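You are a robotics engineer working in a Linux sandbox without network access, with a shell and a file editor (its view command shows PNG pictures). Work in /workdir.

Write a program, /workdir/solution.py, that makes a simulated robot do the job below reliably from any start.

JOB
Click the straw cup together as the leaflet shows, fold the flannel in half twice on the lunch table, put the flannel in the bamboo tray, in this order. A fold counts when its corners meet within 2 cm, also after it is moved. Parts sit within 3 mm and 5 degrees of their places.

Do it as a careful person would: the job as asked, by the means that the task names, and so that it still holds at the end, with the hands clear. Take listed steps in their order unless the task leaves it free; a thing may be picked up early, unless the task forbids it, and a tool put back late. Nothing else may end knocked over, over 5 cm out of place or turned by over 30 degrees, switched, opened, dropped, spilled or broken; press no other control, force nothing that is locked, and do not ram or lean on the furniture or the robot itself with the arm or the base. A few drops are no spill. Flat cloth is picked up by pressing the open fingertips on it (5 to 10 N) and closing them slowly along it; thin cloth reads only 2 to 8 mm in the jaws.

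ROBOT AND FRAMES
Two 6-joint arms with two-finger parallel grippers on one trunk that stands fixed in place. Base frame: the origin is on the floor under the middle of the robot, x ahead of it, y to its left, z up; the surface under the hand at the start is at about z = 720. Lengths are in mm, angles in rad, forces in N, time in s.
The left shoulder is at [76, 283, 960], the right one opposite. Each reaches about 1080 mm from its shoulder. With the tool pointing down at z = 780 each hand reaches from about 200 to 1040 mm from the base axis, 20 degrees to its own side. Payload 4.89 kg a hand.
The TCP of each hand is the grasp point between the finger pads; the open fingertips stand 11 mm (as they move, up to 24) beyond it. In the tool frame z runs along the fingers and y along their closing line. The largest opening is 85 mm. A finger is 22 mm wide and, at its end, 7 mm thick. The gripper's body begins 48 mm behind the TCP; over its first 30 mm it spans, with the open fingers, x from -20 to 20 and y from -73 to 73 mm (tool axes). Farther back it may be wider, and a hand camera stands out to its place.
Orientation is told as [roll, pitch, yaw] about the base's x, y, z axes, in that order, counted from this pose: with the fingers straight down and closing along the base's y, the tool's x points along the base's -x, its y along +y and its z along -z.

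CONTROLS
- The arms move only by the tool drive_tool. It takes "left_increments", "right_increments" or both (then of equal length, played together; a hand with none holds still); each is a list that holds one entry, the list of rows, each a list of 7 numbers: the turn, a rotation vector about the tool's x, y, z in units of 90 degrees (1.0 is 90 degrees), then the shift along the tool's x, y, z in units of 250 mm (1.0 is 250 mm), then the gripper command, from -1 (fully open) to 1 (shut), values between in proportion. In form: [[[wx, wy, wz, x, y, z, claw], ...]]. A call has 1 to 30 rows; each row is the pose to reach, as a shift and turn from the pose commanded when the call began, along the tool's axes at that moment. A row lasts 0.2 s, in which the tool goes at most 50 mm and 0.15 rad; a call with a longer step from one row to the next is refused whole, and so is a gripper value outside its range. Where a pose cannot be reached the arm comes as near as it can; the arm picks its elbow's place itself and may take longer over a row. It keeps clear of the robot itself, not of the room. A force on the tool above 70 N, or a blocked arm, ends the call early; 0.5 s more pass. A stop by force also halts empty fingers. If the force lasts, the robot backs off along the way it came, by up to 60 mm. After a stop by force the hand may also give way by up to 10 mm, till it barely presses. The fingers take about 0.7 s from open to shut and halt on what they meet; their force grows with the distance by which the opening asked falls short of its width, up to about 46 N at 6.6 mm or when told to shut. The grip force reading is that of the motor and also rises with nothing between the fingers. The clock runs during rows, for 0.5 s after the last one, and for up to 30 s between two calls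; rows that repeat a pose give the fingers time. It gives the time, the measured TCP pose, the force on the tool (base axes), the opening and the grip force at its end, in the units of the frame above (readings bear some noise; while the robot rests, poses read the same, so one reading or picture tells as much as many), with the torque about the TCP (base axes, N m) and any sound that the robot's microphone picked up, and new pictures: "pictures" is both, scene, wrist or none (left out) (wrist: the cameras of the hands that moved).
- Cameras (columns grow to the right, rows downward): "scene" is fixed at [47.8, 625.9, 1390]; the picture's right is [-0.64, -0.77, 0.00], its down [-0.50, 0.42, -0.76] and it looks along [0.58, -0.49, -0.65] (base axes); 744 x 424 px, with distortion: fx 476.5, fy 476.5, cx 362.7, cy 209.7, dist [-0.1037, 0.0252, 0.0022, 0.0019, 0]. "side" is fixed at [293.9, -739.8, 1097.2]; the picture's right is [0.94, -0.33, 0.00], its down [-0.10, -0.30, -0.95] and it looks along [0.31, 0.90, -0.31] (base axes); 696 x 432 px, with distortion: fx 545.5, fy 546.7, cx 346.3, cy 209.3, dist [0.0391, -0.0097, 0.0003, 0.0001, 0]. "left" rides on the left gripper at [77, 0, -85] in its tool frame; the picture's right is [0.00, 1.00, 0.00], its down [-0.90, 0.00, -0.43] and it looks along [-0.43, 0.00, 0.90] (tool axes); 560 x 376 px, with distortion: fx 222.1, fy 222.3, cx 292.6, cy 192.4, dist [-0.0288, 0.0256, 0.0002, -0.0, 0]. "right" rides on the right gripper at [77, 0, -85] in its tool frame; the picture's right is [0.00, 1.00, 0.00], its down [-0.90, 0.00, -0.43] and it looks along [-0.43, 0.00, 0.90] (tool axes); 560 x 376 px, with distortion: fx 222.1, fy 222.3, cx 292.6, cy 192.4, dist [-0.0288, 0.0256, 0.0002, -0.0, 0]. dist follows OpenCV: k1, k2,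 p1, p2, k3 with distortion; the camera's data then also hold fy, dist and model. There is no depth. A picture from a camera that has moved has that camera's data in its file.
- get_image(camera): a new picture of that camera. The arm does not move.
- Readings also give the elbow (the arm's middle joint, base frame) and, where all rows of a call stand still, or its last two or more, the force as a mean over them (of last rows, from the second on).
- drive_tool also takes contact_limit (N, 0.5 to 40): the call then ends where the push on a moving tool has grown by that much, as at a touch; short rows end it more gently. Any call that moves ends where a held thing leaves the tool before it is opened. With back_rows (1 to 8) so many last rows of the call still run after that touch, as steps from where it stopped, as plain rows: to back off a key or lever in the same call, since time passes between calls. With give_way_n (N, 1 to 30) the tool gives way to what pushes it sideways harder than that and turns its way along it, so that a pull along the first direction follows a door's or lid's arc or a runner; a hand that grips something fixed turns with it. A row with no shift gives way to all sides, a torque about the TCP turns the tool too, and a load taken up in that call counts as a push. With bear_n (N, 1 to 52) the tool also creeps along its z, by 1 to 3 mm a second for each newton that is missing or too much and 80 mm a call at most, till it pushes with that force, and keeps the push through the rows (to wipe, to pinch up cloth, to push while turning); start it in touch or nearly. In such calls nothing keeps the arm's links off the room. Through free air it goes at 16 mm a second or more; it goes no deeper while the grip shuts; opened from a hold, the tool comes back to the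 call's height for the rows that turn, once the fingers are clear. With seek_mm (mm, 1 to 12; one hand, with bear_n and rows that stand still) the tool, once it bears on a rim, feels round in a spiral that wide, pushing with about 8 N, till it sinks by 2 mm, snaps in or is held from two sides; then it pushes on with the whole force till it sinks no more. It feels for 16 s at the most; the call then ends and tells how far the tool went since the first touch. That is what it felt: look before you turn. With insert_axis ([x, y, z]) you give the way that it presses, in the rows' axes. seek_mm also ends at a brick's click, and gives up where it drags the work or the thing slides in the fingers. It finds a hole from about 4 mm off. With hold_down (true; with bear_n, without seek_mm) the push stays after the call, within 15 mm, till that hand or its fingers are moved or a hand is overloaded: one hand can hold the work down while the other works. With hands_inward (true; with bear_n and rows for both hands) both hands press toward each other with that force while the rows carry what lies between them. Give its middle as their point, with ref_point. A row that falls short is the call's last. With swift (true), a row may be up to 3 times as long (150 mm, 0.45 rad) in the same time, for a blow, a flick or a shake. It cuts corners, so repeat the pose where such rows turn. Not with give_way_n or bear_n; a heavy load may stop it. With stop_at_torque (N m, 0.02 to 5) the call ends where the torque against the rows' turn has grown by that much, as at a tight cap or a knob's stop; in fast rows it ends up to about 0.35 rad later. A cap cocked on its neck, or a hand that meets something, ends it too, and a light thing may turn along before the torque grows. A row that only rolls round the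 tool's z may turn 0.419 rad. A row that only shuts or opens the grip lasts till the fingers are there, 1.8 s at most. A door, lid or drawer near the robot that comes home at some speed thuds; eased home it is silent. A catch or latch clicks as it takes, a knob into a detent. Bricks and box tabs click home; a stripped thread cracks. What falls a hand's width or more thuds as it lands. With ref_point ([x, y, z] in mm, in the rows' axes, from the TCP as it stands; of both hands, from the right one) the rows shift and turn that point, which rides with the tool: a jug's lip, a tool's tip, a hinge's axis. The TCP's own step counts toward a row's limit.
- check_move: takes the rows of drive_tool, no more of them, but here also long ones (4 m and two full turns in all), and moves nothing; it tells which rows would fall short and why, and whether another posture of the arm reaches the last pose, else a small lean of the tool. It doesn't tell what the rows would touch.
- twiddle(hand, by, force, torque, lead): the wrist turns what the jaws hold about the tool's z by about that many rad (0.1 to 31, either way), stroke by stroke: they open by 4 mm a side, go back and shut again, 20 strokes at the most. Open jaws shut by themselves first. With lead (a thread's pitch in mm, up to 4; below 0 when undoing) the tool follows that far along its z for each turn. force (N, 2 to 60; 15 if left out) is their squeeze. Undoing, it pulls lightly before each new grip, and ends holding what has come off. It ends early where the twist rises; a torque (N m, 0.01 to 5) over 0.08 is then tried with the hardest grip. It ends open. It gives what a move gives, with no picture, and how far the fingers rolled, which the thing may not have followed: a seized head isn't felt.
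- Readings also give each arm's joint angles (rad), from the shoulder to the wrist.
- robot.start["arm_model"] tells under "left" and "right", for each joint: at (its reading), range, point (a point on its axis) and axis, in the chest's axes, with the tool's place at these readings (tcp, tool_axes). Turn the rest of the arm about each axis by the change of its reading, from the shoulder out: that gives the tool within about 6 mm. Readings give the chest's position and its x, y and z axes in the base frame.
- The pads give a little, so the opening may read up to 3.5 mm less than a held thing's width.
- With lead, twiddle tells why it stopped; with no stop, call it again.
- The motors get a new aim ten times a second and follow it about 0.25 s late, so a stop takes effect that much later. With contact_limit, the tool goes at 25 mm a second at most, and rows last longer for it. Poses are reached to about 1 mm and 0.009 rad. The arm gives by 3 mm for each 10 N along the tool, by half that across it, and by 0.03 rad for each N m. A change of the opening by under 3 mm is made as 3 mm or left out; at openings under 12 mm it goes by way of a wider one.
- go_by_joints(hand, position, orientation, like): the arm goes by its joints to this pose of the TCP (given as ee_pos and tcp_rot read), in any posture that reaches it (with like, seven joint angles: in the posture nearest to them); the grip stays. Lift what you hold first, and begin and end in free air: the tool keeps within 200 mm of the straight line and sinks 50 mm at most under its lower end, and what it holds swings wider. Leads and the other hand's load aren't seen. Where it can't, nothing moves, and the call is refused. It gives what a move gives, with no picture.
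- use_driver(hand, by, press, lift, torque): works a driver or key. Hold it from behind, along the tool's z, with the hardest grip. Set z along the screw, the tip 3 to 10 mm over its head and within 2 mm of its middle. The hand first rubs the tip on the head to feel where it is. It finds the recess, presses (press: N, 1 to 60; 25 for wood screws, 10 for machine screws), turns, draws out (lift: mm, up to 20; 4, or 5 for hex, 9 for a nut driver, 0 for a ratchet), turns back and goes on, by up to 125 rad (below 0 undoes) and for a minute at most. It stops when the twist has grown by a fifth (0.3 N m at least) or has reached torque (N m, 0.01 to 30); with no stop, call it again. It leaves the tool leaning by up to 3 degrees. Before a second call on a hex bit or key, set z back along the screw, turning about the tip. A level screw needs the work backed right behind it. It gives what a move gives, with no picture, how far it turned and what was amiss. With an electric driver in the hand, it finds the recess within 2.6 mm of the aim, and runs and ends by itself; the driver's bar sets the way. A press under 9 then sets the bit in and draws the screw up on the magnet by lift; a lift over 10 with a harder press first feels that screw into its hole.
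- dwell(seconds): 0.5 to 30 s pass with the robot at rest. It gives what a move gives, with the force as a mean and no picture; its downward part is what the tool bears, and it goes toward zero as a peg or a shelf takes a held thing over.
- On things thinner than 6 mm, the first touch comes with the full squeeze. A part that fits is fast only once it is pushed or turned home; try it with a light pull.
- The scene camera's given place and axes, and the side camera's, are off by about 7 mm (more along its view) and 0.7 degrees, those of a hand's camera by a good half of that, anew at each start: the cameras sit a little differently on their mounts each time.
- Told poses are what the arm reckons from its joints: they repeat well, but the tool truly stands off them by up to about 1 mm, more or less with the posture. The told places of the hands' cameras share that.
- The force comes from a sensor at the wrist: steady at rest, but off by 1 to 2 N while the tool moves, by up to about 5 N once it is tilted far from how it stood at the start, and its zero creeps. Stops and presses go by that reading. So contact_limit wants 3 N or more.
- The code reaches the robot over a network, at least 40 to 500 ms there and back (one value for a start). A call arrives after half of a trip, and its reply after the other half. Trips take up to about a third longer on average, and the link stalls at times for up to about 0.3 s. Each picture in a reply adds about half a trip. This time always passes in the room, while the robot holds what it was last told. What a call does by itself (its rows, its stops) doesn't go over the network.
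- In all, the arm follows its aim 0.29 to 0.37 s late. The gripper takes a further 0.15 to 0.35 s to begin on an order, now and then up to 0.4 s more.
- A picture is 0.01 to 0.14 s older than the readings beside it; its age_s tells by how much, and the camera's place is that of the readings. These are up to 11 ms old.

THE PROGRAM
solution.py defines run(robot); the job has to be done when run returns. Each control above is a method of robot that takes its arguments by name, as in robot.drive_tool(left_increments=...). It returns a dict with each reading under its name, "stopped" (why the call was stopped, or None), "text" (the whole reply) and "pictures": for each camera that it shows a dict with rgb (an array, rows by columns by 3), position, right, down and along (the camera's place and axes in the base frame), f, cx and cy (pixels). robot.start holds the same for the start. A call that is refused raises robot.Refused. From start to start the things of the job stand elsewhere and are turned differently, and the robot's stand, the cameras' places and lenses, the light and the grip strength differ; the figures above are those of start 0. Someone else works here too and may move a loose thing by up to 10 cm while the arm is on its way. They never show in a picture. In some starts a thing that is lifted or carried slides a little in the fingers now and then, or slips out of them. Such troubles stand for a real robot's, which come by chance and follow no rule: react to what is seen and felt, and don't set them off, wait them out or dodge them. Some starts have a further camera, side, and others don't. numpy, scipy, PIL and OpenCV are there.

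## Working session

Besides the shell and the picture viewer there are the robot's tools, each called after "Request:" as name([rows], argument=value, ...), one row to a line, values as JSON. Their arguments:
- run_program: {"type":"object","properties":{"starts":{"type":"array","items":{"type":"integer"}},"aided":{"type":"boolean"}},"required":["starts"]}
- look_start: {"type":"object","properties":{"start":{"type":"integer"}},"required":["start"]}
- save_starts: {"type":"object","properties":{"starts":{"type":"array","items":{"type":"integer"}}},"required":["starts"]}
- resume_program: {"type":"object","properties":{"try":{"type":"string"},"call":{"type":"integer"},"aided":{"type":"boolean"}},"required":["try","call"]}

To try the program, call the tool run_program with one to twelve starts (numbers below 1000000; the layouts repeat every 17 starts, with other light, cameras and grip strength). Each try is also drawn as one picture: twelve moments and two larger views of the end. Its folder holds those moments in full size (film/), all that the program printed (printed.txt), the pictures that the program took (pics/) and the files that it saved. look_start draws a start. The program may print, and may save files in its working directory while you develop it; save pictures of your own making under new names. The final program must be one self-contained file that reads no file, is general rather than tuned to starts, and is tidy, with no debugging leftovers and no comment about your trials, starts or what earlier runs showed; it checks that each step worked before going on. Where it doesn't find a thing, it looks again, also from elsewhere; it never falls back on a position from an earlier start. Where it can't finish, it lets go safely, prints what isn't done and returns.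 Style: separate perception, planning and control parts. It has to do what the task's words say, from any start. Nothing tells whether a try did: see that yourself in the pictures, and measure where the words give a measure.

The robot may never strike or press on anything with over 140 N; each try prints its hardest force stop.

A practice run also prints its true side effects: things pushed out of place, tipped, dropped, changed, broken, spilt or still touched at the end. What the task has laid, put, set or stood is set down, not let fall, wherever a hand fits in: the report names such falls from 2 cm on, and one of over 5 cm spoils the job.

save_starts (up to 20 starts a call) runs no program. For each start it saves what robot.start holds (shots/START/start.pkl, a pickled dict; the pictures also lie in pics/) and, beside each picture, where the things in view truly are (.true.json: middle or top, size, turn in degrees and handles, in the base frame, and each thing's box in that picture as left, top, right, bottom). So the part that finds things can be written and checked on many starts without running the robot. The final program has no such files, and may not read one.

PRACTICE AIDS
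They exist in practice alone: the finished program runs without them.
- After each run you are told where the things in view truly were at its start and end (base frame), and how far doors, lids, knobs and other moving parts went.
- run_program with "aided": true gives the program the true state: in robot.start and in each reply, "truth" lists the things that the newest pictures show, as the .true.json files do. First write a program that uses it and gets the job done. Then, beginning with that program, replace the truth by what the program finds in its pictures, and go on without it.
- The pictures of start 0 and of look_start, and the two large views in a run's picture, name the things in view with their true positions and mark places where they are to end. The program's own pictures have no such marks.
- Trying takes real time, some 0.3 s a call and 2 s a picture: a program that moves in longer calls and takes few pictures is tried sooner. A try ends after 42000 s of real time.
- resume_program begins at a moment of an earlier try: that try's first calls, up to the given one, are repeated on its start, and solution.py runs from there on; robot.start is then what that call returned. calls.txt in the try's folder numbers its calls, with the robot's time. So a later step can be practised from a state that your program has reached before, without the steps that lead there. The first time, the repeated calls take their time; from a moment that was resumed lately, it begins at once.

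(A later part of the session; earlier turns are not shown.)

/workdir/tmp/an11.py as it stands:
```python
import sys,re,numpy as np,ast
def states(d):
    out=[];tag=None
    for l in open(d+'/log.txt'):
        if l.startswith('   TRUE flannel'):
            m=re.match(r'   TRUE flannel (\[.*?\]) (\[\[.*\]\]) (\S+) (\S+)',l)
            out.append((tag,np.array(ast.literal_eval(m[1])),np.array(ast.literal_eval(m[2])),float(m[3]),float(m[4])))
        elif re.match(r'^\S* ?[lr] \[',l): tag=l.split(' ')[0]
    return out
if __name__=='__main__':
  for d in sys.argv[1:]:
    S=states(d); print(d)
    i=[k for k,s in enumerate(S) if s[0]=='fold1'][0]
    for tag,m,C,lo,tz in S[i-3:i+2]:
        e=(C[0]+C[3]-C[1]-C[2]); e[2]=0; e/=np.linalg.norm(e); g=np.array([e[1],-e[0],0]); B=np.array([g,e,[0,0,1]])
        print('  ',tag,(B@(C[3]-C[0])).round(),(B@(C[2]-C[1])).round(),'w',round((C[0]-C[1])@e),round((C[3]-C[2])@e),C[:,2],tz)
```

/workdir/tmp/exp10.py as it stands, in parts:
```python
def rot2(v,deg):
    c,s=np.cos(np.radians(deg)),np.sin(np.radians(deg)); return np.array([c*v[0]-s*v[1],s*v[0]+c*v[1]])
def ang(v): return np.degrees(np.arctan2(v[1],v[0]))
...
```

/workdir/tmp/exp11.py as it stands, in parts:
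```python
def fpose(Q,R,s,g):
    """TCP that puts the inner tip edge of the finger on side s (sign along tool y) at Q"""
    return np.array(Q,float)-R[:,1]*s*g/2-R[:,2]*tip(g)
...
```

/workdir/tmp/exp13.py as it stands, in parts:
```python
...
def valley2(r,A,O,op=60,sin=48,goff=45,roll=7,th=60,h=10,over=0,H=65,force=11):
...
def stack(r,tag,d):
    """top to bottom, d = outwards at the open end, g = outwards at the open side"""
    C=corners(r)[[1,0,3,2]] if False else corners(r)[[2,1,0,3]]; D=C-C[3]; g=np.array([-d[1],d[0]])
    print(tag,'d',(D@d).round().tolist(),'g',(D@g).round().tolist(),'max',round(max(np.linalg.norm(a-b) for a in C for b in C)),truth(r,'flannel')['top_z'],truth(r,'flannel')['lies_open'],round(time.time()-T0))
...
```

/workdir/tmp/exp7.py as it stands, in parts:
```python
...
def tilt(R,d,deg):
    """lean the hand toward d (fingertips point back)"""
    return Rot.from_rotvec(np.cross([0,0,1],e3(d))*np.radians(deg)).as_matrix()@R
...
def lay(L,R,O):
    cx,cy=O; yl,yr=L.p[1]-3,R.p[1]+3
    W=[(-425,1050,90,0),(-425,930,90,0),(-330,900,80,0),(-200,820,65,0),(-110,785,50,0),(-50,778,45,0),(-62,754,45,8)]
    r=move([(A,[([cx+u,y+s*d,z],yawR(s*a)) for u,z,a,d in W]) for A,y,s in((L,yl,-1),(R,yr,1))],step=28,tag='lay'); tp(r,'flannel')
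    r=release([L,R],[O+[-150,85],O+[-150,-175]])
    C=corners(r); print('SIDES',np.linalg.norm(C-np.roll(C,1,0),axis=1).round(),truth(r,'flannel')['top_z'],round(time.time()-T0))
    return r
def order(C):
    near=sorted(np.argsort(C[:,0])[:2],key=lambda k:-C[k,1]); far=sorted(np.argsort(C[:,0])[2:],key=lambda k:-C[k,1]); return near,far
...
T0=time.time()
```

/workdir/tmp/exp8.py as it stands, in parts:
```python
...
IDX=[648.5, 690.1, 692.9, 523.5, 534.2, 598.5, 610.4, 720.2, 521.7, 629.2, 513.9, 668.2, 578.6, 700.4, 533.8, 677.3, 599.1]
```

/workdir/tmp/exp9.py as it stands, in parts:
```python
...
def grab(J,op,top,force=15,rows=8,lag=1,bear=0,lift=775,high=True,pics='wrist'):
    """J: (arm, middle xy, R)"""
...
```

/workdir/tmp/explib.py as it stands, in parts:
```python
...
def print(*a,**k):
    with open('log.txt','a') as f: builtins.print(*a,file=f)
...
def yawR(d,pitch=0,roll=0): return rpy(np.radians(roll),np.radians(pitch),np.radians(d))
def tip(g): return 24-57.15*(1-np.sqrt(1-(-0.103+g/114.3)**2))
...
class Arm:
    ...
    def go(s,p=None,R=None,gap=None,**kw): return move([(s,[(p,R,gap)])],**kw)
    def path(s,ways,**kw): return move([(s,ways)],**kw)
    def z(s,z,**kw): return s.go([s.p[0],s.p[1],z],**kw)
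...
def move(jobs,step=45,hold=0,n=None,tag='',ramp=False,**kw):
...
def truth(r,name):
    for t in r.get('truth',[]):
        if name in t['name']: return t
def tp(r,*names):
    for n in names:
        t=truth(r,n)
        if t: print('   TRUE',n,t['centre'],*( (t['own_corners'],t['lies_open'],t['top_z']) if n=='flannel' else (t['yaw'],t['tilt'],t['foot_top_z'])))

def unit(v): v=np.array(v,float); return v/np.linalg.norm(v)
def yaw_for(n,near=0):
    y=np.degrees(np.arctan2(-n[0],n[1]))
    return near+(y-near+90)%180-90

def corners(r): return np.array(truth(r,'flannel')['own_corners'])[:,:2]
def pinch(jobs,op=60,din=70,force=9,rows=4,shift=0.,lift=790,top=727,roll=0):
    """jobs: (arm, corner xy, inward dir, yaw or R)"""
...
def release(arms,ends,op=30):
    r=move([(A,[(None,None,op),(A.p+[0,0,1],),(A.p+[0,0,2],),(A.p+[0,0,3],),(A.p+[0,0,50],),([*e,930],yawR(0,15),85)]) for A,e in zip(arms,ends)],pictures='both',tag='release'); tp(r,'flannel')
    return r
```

View /workdir/runs/003_start0/film.png

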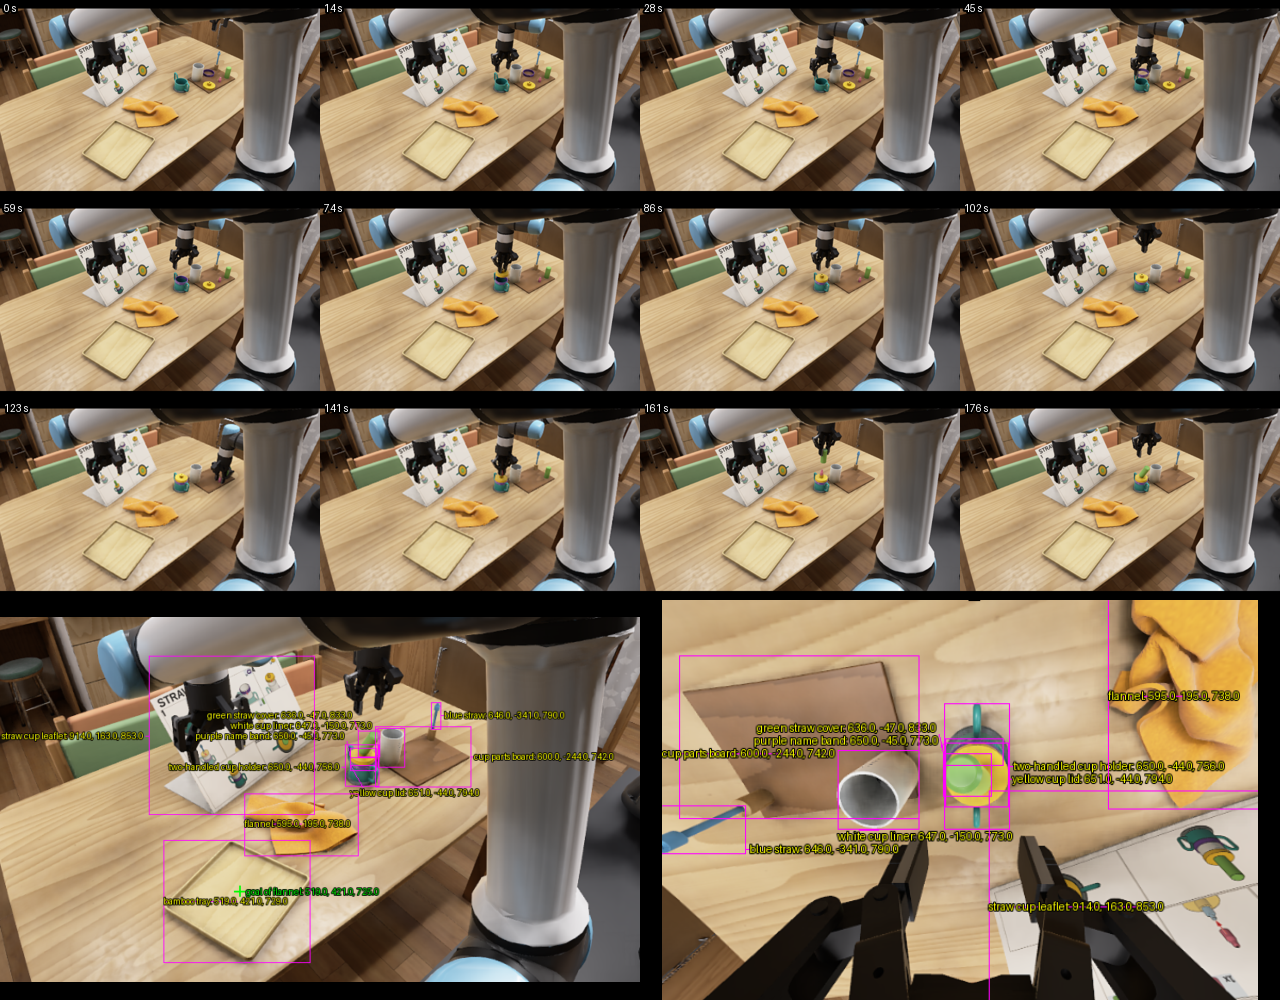

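```bash
cd /workdir; grep -n -B2 -A1 "held thing left" runs/012_start10/log.txt runs/013_start0/log.txt runs/013_start11/log.txt | cut -c1-200 | head -30; grep -n "IDX" tmp/*.py | cut -c1-250
```

```text
runs/012_start10/log.txt-2- r [752.0, -77.0, 770.0] > [751.8, -77.0, 770.6] [0.0, 0.002, -0.086] F [0.1, -0.2, 0.4] g 85.3 0.0  4.3 5 
runs/012_start10/log.txt-3- r [752.0, -77.0, 770.0] > [752.1, -76.8, 771.3] [0.0, 0.002, -0.086] F [-1.1, -1.3, 4.1] g 44.7 43.3  7.0 11 
runs/012_start10/log.txt:4: r [545.0, -470.0, 770.5] > [548.6, -203.2, 792.9] [-0.002, 0.002, -1.571] F [0.6, -0.3, 0.0] g 0.0 38.2 row 16 (right hand): the held thing left the tool; the comm 11.0 22 
runs/012_start10/log.txt-5- r [548.6, -203.2, 792.9] > [548.6, -203.3, 793.0] [-0.002, 0.002, -1.571] F [0.3, 0.2, 0.2] g 85.3 0.1  13.2 8 
--
runs/013_start0/log.txt-1- r [649.0, -45.0, 815.0] > [648.7, -44.4, 815.5] [0.0, 0.005, -0.187] F [0.2, 0.0, 0.3] g 85.2 0.0  2.6 7 
runs/013_start0/log.txt-2- r [649.0, -45.0, 770.0] > [648.9, -44.5, 769.8] [0.0, 0.004, -0.187] F [0.0, -0.4, 0.5] g 85.2 0.0  4.2 4 
runs/013_start0/log.txt:3: r [649.0, -45.0, 770.0] > [648.9, -44.3, 771.3] [0.0, 0.004, -0.188] F [-0.4, 0.6, 2.7] g 48.3 41.9 row 1 (right hand): the held thing left the tool; the comma 6.7 6 
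runs/013_start0/log.txt-4- r [445.0, -420.0, 770.5] > [444.1, -420.3, 771.6] [0.002, 0.0, -1.571] F [-1.1, 0.0, 2.6] g 45.9 43.4  12.4 19 
--
runs/013_start11/log.txt-1- r [714.0, -121.0, 815.0] > [714.2, -120.9, 815.2] [-0.003, 0.004, -1.524] F [-0.3, 0.0, 0.3] g 85.3 0.0  3.4 8 
runs/013_start11/log.txt-2- r [714.0, -121.0, 770.0] > [713.6, -121.2, 770.1] [-0.003, 0.004, -1.522] F [0.2, 0.0, 0.0] g 85.3 0.0  4.4 3 
runs/013_start11/log.txt:3: r [714.0, -121.0, 770.0] > [713.7, -121.3, 769.3] [-0.001, 0.004, -1.522] F [-0.1, -0.1, -0.8] g 55.6 26.5 row 1 (right hand): the held thing left the tool; the comma 5.9 4
runs/013_start11/log.txt-4- r [545.0, -520.0, 770.5] > [545.4, -520.4, 771.4] [-0.003, 0.0, -1.573] F [-0.5, -0.2, 0.5] g 46.1 38.8  10.4 13 
tmp/exp8.py:51:IDX=[648.5, 690.1, 692.9, 523.5, 534.2, 598.5, 610.4, 720.2, 521.7, 629.2, 513.9, 668.2, 578.6, 700.4, 533.8, 677.3, 599.1]
```

```bash
cd /workdir; for f in runs/01[123]_start*/log.txt; do echo -n "$f "; grep -m2 -A1 -E "^ r \[[-0-9., ]+770.0\].* g [0-7]" $f | head -2 | sed -E 's/.* g ([0-9.]+) ([0-9.]+).*/\1 \2/' | tr '\n' '|'; echo; done | cut -c6-60 | paste - - - ; ls runs/013_start0/pics | head; ls runs/013_start0/film
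```

```text
011_start0/log.txt 46.5 45.2|45.9 43.3|	011_start10/log.txt 44.7 43.0|4.1 2.0|	011_start11/log.txt 53.2 34.4|46.1 37.8|
011_start13/log.txt 50.4 34.4|46.8 33.2|	011_start2/log.txt 46.8 38.0|46.4 38.0|	011_start3/log.txt 45.6 37.9|45.6 34.3|
011_start4/log.txt 46.0 33.1|45.2 40.6|	011_start5/log.txt 46.5 36.2|45.9 42.2|	011_start6/log.txt 46.1 39.8|46.1 40.3|
011_start7/log.txt 47.1 36.0|46.7 34.4|	011_start8/log.txt 47.9 32.3|47.9 30.7|	011_start9/log.txt 46.7 36.0|46.7 35.7|
012_start0/log.txt 50.4 42.8|45.6 42.2|	012_start10/log.txt 44.7 43.3|0.0 38.2|	012_start11/log.txt 55.6 26.5|46.1 38.8|
012_start13/log.txt 50.4 34.4|46.8 32.6|	012_start2/log.txt 46.8 38.2|46.4 38.3|	012_start3/log.txt 49.6 37.8|45.6 34.5|
012_start4/log.txt 46.0 33.1|45.2 40.6|	012_start5/log.txt 46.5 36.0|45.6 43.0|	012_start6/log.txt 51.8 36.9|46.1 39.2|
012_start7/log.txt 47.1 35.8|46.7 34.7|	012_start8/log.txt 50.5 32.2|47.9 29.9|	012_start9/log.txt 47.6 32.7|46.7 35.6|
013_start0/log.txt 48.3 41.9|45.9 43.4|	013_start10/log.txt 44.7 43.6|44.7 43.3|	013_start11/log.txt 55.6 26.5|46.1 38.8|
013_start13/log.txt 50.4 34.4|46.8 32.6|	013_start2/log.txt 46.4 37.8|46.4 37.9|	013_start3/log.txt 45.6 37.1|45.6 34.1|
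013_start4/log.txt 50.9 39.2|45.2 40.6|	013_start5/log.txt 46.8 37.0|45.9 41.9|	013_start6/log.txt 46.1 39.8|46.1 40.3|
013_start7/log.txt 46.7 35.2|6.5 2.7|	013_start8/log.txt 47.9 32.3|47.9 30.7|	013_start9/log.txt 46.7 35.7|46.7 35.6|
000_left.json
000_left.png
000_right.json
000_right.png
000_scene.json
000_scene.png
000_side.json
000_side.png
001_right.json
001_right.png
00_0s.png
01_12s.png
02_34s.png
03_52s.png
04_68s.png
05_76s.png
06_93s.png
07_115s.png
08_132s.png
09_147s.png
10_177s.png
11_186s.png
```

```bash
cd /workdir; python3 tmp/an11.py runs/013_start{2,3,9,13} runs/012_start{2,3,9,13} | cut -c1-120; grep -h FOLD1 runs/012_start{2,3,9,13}/log.txt
```

```text
runs/013_start2
   lay [246. -44.   0.] [225.   8.   0.] w 292 241 [723. 724. 724. 723.] 753.0
   release [289. -14.   5.] [283.  -6.  -1.] w 292 284 [723. 724. 723. 728.] 732.0
   lift [207. -10.   5.] [207.  -9.  -1.] w 294 293 [723. 724. 723. 728.] 768.0
   fold1 [14. -7. -3.] [ 9. -9. -7.] w 292 294 [726. 730. 723. 723.] 778.0
    [13. -7. -3.] [10. -9. -7.] w 292 294 [726. 730. 723. 723.] 751.0
runs/013_start3
   lay [244. -34.   0.] [215.  15.   1.] w 290 242 [723. 724. 725. 723.] 748.0
   release [285. -16.   5.] [278.  -9.  -1.] w 290 283 [723. 724. 723. 728.] 735.0
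   lift [206. -13.   5.] [205. -11.  -1.] w 294 292 [723. 724. 723. 728.] 768.0
   fold1 [ 14. -10.  -2.] [ 10. -11.  -6.] w 293 294 [725. 729. 723. 723.] 770.0
    [ 14. -10.  -2.] [ 11. -12.  -6.] w 292 294 [725. 729. 723. 723.] 751.0
runs/013_start9
   lay [244. -37.   0.] [213.  20.   2.] w 291 234 [723. 724. 726. 723.] 748.0
   release [288. -15.   5.] [284.  -5.  -1.] w 292 282 [723. 724. 723. 728.] 732.0
   lift [206. -10.   5.] [204.  -7.  -1.] w 295 292 [723. 724. 723. 728.] 767.0
   fold1 [14. -7. -2.] [10. -9. -6.] w 290 292 [725. 729. 723. 723.] 770.0
    [14. -7. -2.] [10. -9. -6.] w 290 292 [725. 729. 723. 723.] 751.0
runs/013_start13
   lay [247. -33.   0.] [214.  19.   0.] w 291 239 [723. 724. 724. 723.] 747.0
   release [289. -13.   5.] [281.  -8.  -1.] w 292 287 [723. 724. 723. 728.] 732.0
   lift [209. -10.   5.] [205. -10.  -1.] w 294 293 [723. 724. 723. 728.] 768.0
   fold1 [10. -9. -5.] [ 10. -10.  -6.] w 292 293 [728. 729. 723. 723.] 779.0
    [11. -9. -5.] [ 11. -10.  -6.] w 292 293 [728. 729. 723. 723.] 745.0
runs/012_start2
   lay [245. -40.   0.] [224.   9.   0.] w 293 243 [723. 724. 724. 723.] 753.0
   release [289. -15.   5.] [284.  -6.  -1.] w 293 284 [723. 724. 723. 728.] 731.0
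   lift [209.  -8.   5.] [208.  -8.  -1.] w 293 293 [723. 724. 723. 728.] 769.0
   fold1 [ 10. -11.  10.] [10. -8.  5.] w 296 293 [723. 723. 728. 733.] 764.0
    [ 11. -11.  10.] [10. -8.  5.] w 296 292 [723. 723. 728. 733.] 746.0
runs/012_start3
   lay [245. -38.  -1.] [216.  16.   1.] w 291 237 [723. 724. 725. 722.] 750.0
   release [287. -15.   5.] [280. -10.  -1.] w 291 286 [723. 724. 723. 728.] 733.0
   lift [207. -11.   5.] [205. -10.  -1.] w 294 293 [723. 724. 723. 728.] 769.0
   fold1 [  9. -14.   9.] [ 7. -8.  5.] w 296 290 [723. 723. 728. 732.] 776.0
    [  9. -14.   9.] [ 8. -9.  5.] w 296 291 [723. 723. 728. 732.] 747.0
runs/012_start9
   lay [246. -34.   0.] [215.  20.   1.] w 290 235 [723. 724. 725. 723.] 747.0
   release [288. -14.   5.] [282.  -7.  -1.] w 290 283 [723. 724. 723. 728.] 732.0
   lift [208.  -9.   5.] [205.  -8.  -1.] w 293 292 [723. 724. 723. 728.] 768.0
   fold1 [  9. -16.   9.] [ 9. -6.  5.] w 298 288 [723. 723. 728. 732.] 781.0
    [  9. -15.   9.] [ 8. -5.  5.] w 297 288 [723. 723. 728. 732.] 752.0
runs/012_start13
   lay [245. -34.   0.] [215.  18.  -1.] w 290 238 [723. 724. 723. 723.] 747.0
   release [287. -16.   5.] [281.  -8.  -1.] w 291 283 [723. 724. 723. 728.] 733.0
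   lift [206. -12.   5.] [204.  -9.  -1.] w 295 292 [723. 724. 723. 728.] 768.0
   fold1 [  5. -14.   9.] [  6. -10.   5.] w 295 292 [723. 723. 728. 732.] 792.0
    [  6. -13.   9.] [  6. -10.   5.] w 295 292 [723. 723. 728. 732.] 749.0
FOLD1 45 36 [(11, -11), (9, -8)] 746.0 0.5 849
FOLD1 70 36 [(9, -14), (8, -9)] 747.0 0.51 836
FOLD1 70 36 [(9, -14), (8, -5)] 752.0 0.49 848
FOLD1 70 36 [(6, -13), (6, -10)] 749.0 0.52 809
```

```bash
cd /workdir; cat > tmp/exp14.py <<'EOF'
def prelude(robot,L,R,O):
    r=robot.start; cx,cy=O
    for i in range(7):
        h=truth(r,'holder'); hy=(h['yaw']+90)%180-90; c=h['centre'][:2]
        r=R.path([([*R.p[:2],max(R.p[2],860)],None,85),([*c,860],yawR(hy),85),([*c,764],)],pictures='wrist'); h=truth(r,'holder')
        if np.linalg.norm(np.array(h['centre'][:2])-c)>3: continue
        R.go(gap=63,hold=2,tag='soft'); r=R.go(gap=56,hold=2,pictures='wrist',tag='soft'); s=90 if hy>0 else -90
        r=R.path([([*c,787],),([cx-300,cy-140,787],yawR(s)),([cx-305,cy-520,787],),([cx-305,cy-520,764.5],)],step=35); tp(r,'holder'); R.go(gap=85)
        r=R.z(900,pictures='both')
        if truth(r,'holder')['centre'][1]<cy-450: break
    R.go([cx-200,cy-330,930],yawR(0))
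    m=np.array(truth(robot.start,'flannel')['centre'][:2]); goal=O+[-225,-60]
    L.path([([*m,830],yawR(70),85),([*m,790],)]); L.z(730,step=4,contact_limit=4,tag='touch'); z=L.m[2]-1.5
    L.z(z); L.go([*goal,z],yawR(25),step=20,tag='slide'); r=release([L],[goal+[60,0]],85)
    L.go([cx-200,cy+250,900],yawR(0))
    f=truth(r,'flannel'); m=np.array(f['centre'][:2])
    for A,j,near in((R,2,60),(L,3,-40)):
        for i in range(3):
            n=m-corners(r)[j]; ok,r=pinch([(A,corners(r)[j],n,yaw_for(n,near))],lift=765)
            if ok[0]: break
        else: return
    ym=cy-45; xm=cx-250
    r=move([(L,[([*L.p[:2],880],),([xm,ym+112,1070],yawR(-70))]),(R,[([*R.p[:2],880],),([xm,ym-112,1070],yawR(70))])],step=35,tag='up'); tp(r,'flannel')
    return move([(L,[([xm,ym+150,1070],)]),(R,[([xm,ym-150,1070],)])],step=3,contact_limit=3,tag='stretch')
def fold1H(r,L,R,O,edge,al,th,inset=36,op=76):
    C=corners(r); near,far=order(C)
    e=unit(C[near[0]]-C[near[1]]); g=np.array([e[1],-e[0]])
    J=[(A,C[a]+unit(C[b]-C[a])*144-sg*e*inset,yawR(yaw_for(g,-90*sg))) for A,a,b,sg in zip((L,R),near,far,(1,-1))]
    r,zt=grab(J,op,727,force=10,rows=6,lag=1,pics='none')
    print('TRY1',((corners(r)-C)@g).round(),[r[h+'_finger_gap'] for h in('left','right')],np.round(zt,1))
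    arms=[L,R]; end=O+[-195,-45]; d=np.array([1.,0]); mid=np.mean([A.p[:2] for A in arms],0); turn=-ang(g)
    off={A:rot2(A.p[:2]-mid,turn) for A in arms}; Rs={A:Rot.from_euler('z',turn,degrees=True).as_matrix()@A.R for A in arms}
    if edge: W=[(-205,880,al),(-205,800,al),(-165,790,al),(-110,785,min(al,60)),(-25,753,th),(0,750,th)]
    else: W=[(-150,880,al),(-148,835,al),(-115,808,al),(-70,785,min(al,60)),(-20,753,th),(0,750,th)]
    def way(A,s,z,k):
        Rk=tilt(Rs[A],d,k); return (np.r_[end+off[A]+d*s,z]-Rk[:,2]*24,Rk)
    r=move([(A,[(np.r_[A.p[:2],890],),way(A,*W[0])]) for A in arms],step=25,tag='hang',hold=3,pictures='scene'); tp(r,'flannel')
    r=move([(A,[way(A,*w) for w in W[1:3]]) for A in arms],step=15,tag='land'); tp(r,'flannel')
    r=move([(A,[way(A,*w) for w in W[3:]]) for A in arms],step=20,tag='fold1'); tp(r,'flannel')
    move([(A,[(None,None,36),(A.p+[0,0,1],),(A.p+[0,0,2],),(A.p+[0,0,3],),(A.p-A.R[:,2]*30+[0,0,5],),(A.p-A.R[:,2]*30+[0,0,60],Rs[A])]) for A in arms],tag='release')
    r=move([(A,[([*(O+p),930],yawR(0,15),85)]) for A,p in((L,[-200,-30]),(R,[-200,-400]))],pictures='both'); tp(r,'flannel')
    C=corners(r); e=np.array([0,1.]); print('FOLD1',edge,al,th,[(round(float((C[a]-C[b])@-d)),round(float((C[a]-C[b])@e))) for a,b in zip(near,far)],truth(r,'flannel')['top_z'],truth(r,'flannel')['lies_open'],round(time.time()-T0))
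    return r
def corner_scoop(r,L,e,back,din=65,phi=30,op=84,H=35):
    g=np.array([-e[1],e[0]]); C=corners(r); m=np.array(truth(r,'flannel')['centre'][:2])
    n=unit(e+g); Q=C.mean(0)-n*din
    y=yaw_for(n,0); R0_=yawR(y); s=np.sign(R0_[:2,1]@n)
    def pose(k,zi):
        a=min(phi,np.degrees(np.arcsin(min(1,(zi-719.5)/(k+7))))); Rk=tilt(R0_,n,a); return fpose([*Q,zi],Rk,-s,k),Rk
    p,Rk=pose(op,738); L.path([(p+[0,0,80],Rk,op),(p+[0,0,20],)],tag='above',pictures='wrist')
    L.go(p-[0,0,8],step=4,contact_limit=4,tag='touch'); zi=(L.m-Rk[:,1]*s*op/2+Rk[:,2]*tip(op))[2]-1.5
    gs=[74,64,54,46,38,32,26,20,14,0,0]; gz=[op]+gs[:8]+[16,16]
    L.path([(*pose(k,zi),q) for q,k in zip(gs,gz)],hold=1,tag='close')
    Rg=tilt(L.R,n,-back); tl=phi-back
    r=L.path([(L.p+[0,0,10],),(fpose([*Q,zi+25],Rg,-s,16),Rg)],step=10,tag='lift',pictures='wrist'); tp(r,'flannel'); print('SCOOP',round(zi,1),r['left_finger_gap'],np.array(truth(r,'flannel')['own_corners'])[[2,1,0,3],2])
    T=truth(r,'bamboo') or truth(L.robot.start,'bamboo'); tc=np.array(T['centre'][:2])
    ds=[np.array([np.cos(t),np.sin(t)]) for t in np.radians(T['yaw']+90*np.arange(4))]; d=max(ds,key=lambda d:d@unit(tc-m))
    turn=ang(d)-ang(e); p0=Q; p1=tc+rot2(Q-m,turn); D=np.linalg.norm(p1-p0); ways=[]
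    for t in np.linspace(0,1,11)[1:]:
        P=(1-t)**3*p0+3*(1-t)**2*t*(p0+e*D/3)+3*(1-t)*t*t*(p1-d*D/2.5)+t**3*p1
        v=(1-t)**2*e*D/3+2*(1-t)*t*(p1-d*D/2.5-p0-e*D/3)+t*t*d*D/2.5
        Rk=Rot.from_euler('z',ang(v)-ang(e),degrees=True).as_matrix()@Rg; ways.append((fpose([*P,zi+(H if t<.85 else 25)],Rk,-s,16),Rk))
    E=np.r_[p1,zi+9]; n2=rot2(n,turn)
    r=L.path(ways+[(fpose(E,Rk,-s,16),)],step=22,pictures='wrist',tag='drag'); tp(r,'flannel')
    gs=[14,28,42,56,70,70,70]; gz=[16,16,28,42,56,70,70]; ways=[]
    for i,(q,k) in enumerate(zip(gs,gz)):
        Rj=tilt(Rk,n2,-np.clip(tl,0,7.*i)); ways.append((fpose(E+[0,0,.05*i],Rj,-s,k),Rj,q))
    r=L.path(ways+[(fpose(E+[0,0,50],Rj,-s,70),Rj),([*(E[:2]-d*30),900],yawR(0,15),85)],step=20,pictures='both',tag='release'); tp(r,'flannel')
    stack(r,f'TRAY back {back} H {H}',d)
    print('   at',((np.array(truth(r,'flannel')['centre'][:2])-tc)@np.array([d,[-d[1],d[0]]]).T).round(),np.array(truth(r,'bamboo')['centre'][:2])-tc,np.array(truth(r,'flannel')['own_corners'])[[2,1,0,3],2])
    return r
EOF
cat tmp/explib.py tmp/exp7.py tmp/exp8.py tmp/exp9.py tmp/exp10.py tmp/exp11.py tmp/exp13.py tmp/exp14.py > solution.py; cat >> solution.py <<'EOF'
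def run(robot):
    k=int(np.argmin(np.abs(np.array(IDX)-robot.start['left_ee_pos'][0])))
    k=[0,2,3,4,5,6,7,8,9,10,11,13].index(k)
    L=Arm(robot,'left');R=Arm(robot,'right')
    O=np.array(truth(robot.start,'lunch table')['top'][:2])
    if not prelude(robot,L,R,O): return
    r=lay(L,R,O)
    if truth(r,'flannel')['lies_open']<0.9: return
    r=fold1H(r,L,R,O,*[(0,60,30),(0,80,45),(0,80,30),(1,60,30),(1,80,45),(1,30,30)][k%6])
    r,e=valley2(r,L,O)
    corner_scoop(r,L,e,[0,20,35,50][k%4])
EOF
python3 -c "import solution"
```

```text
(no output)
```

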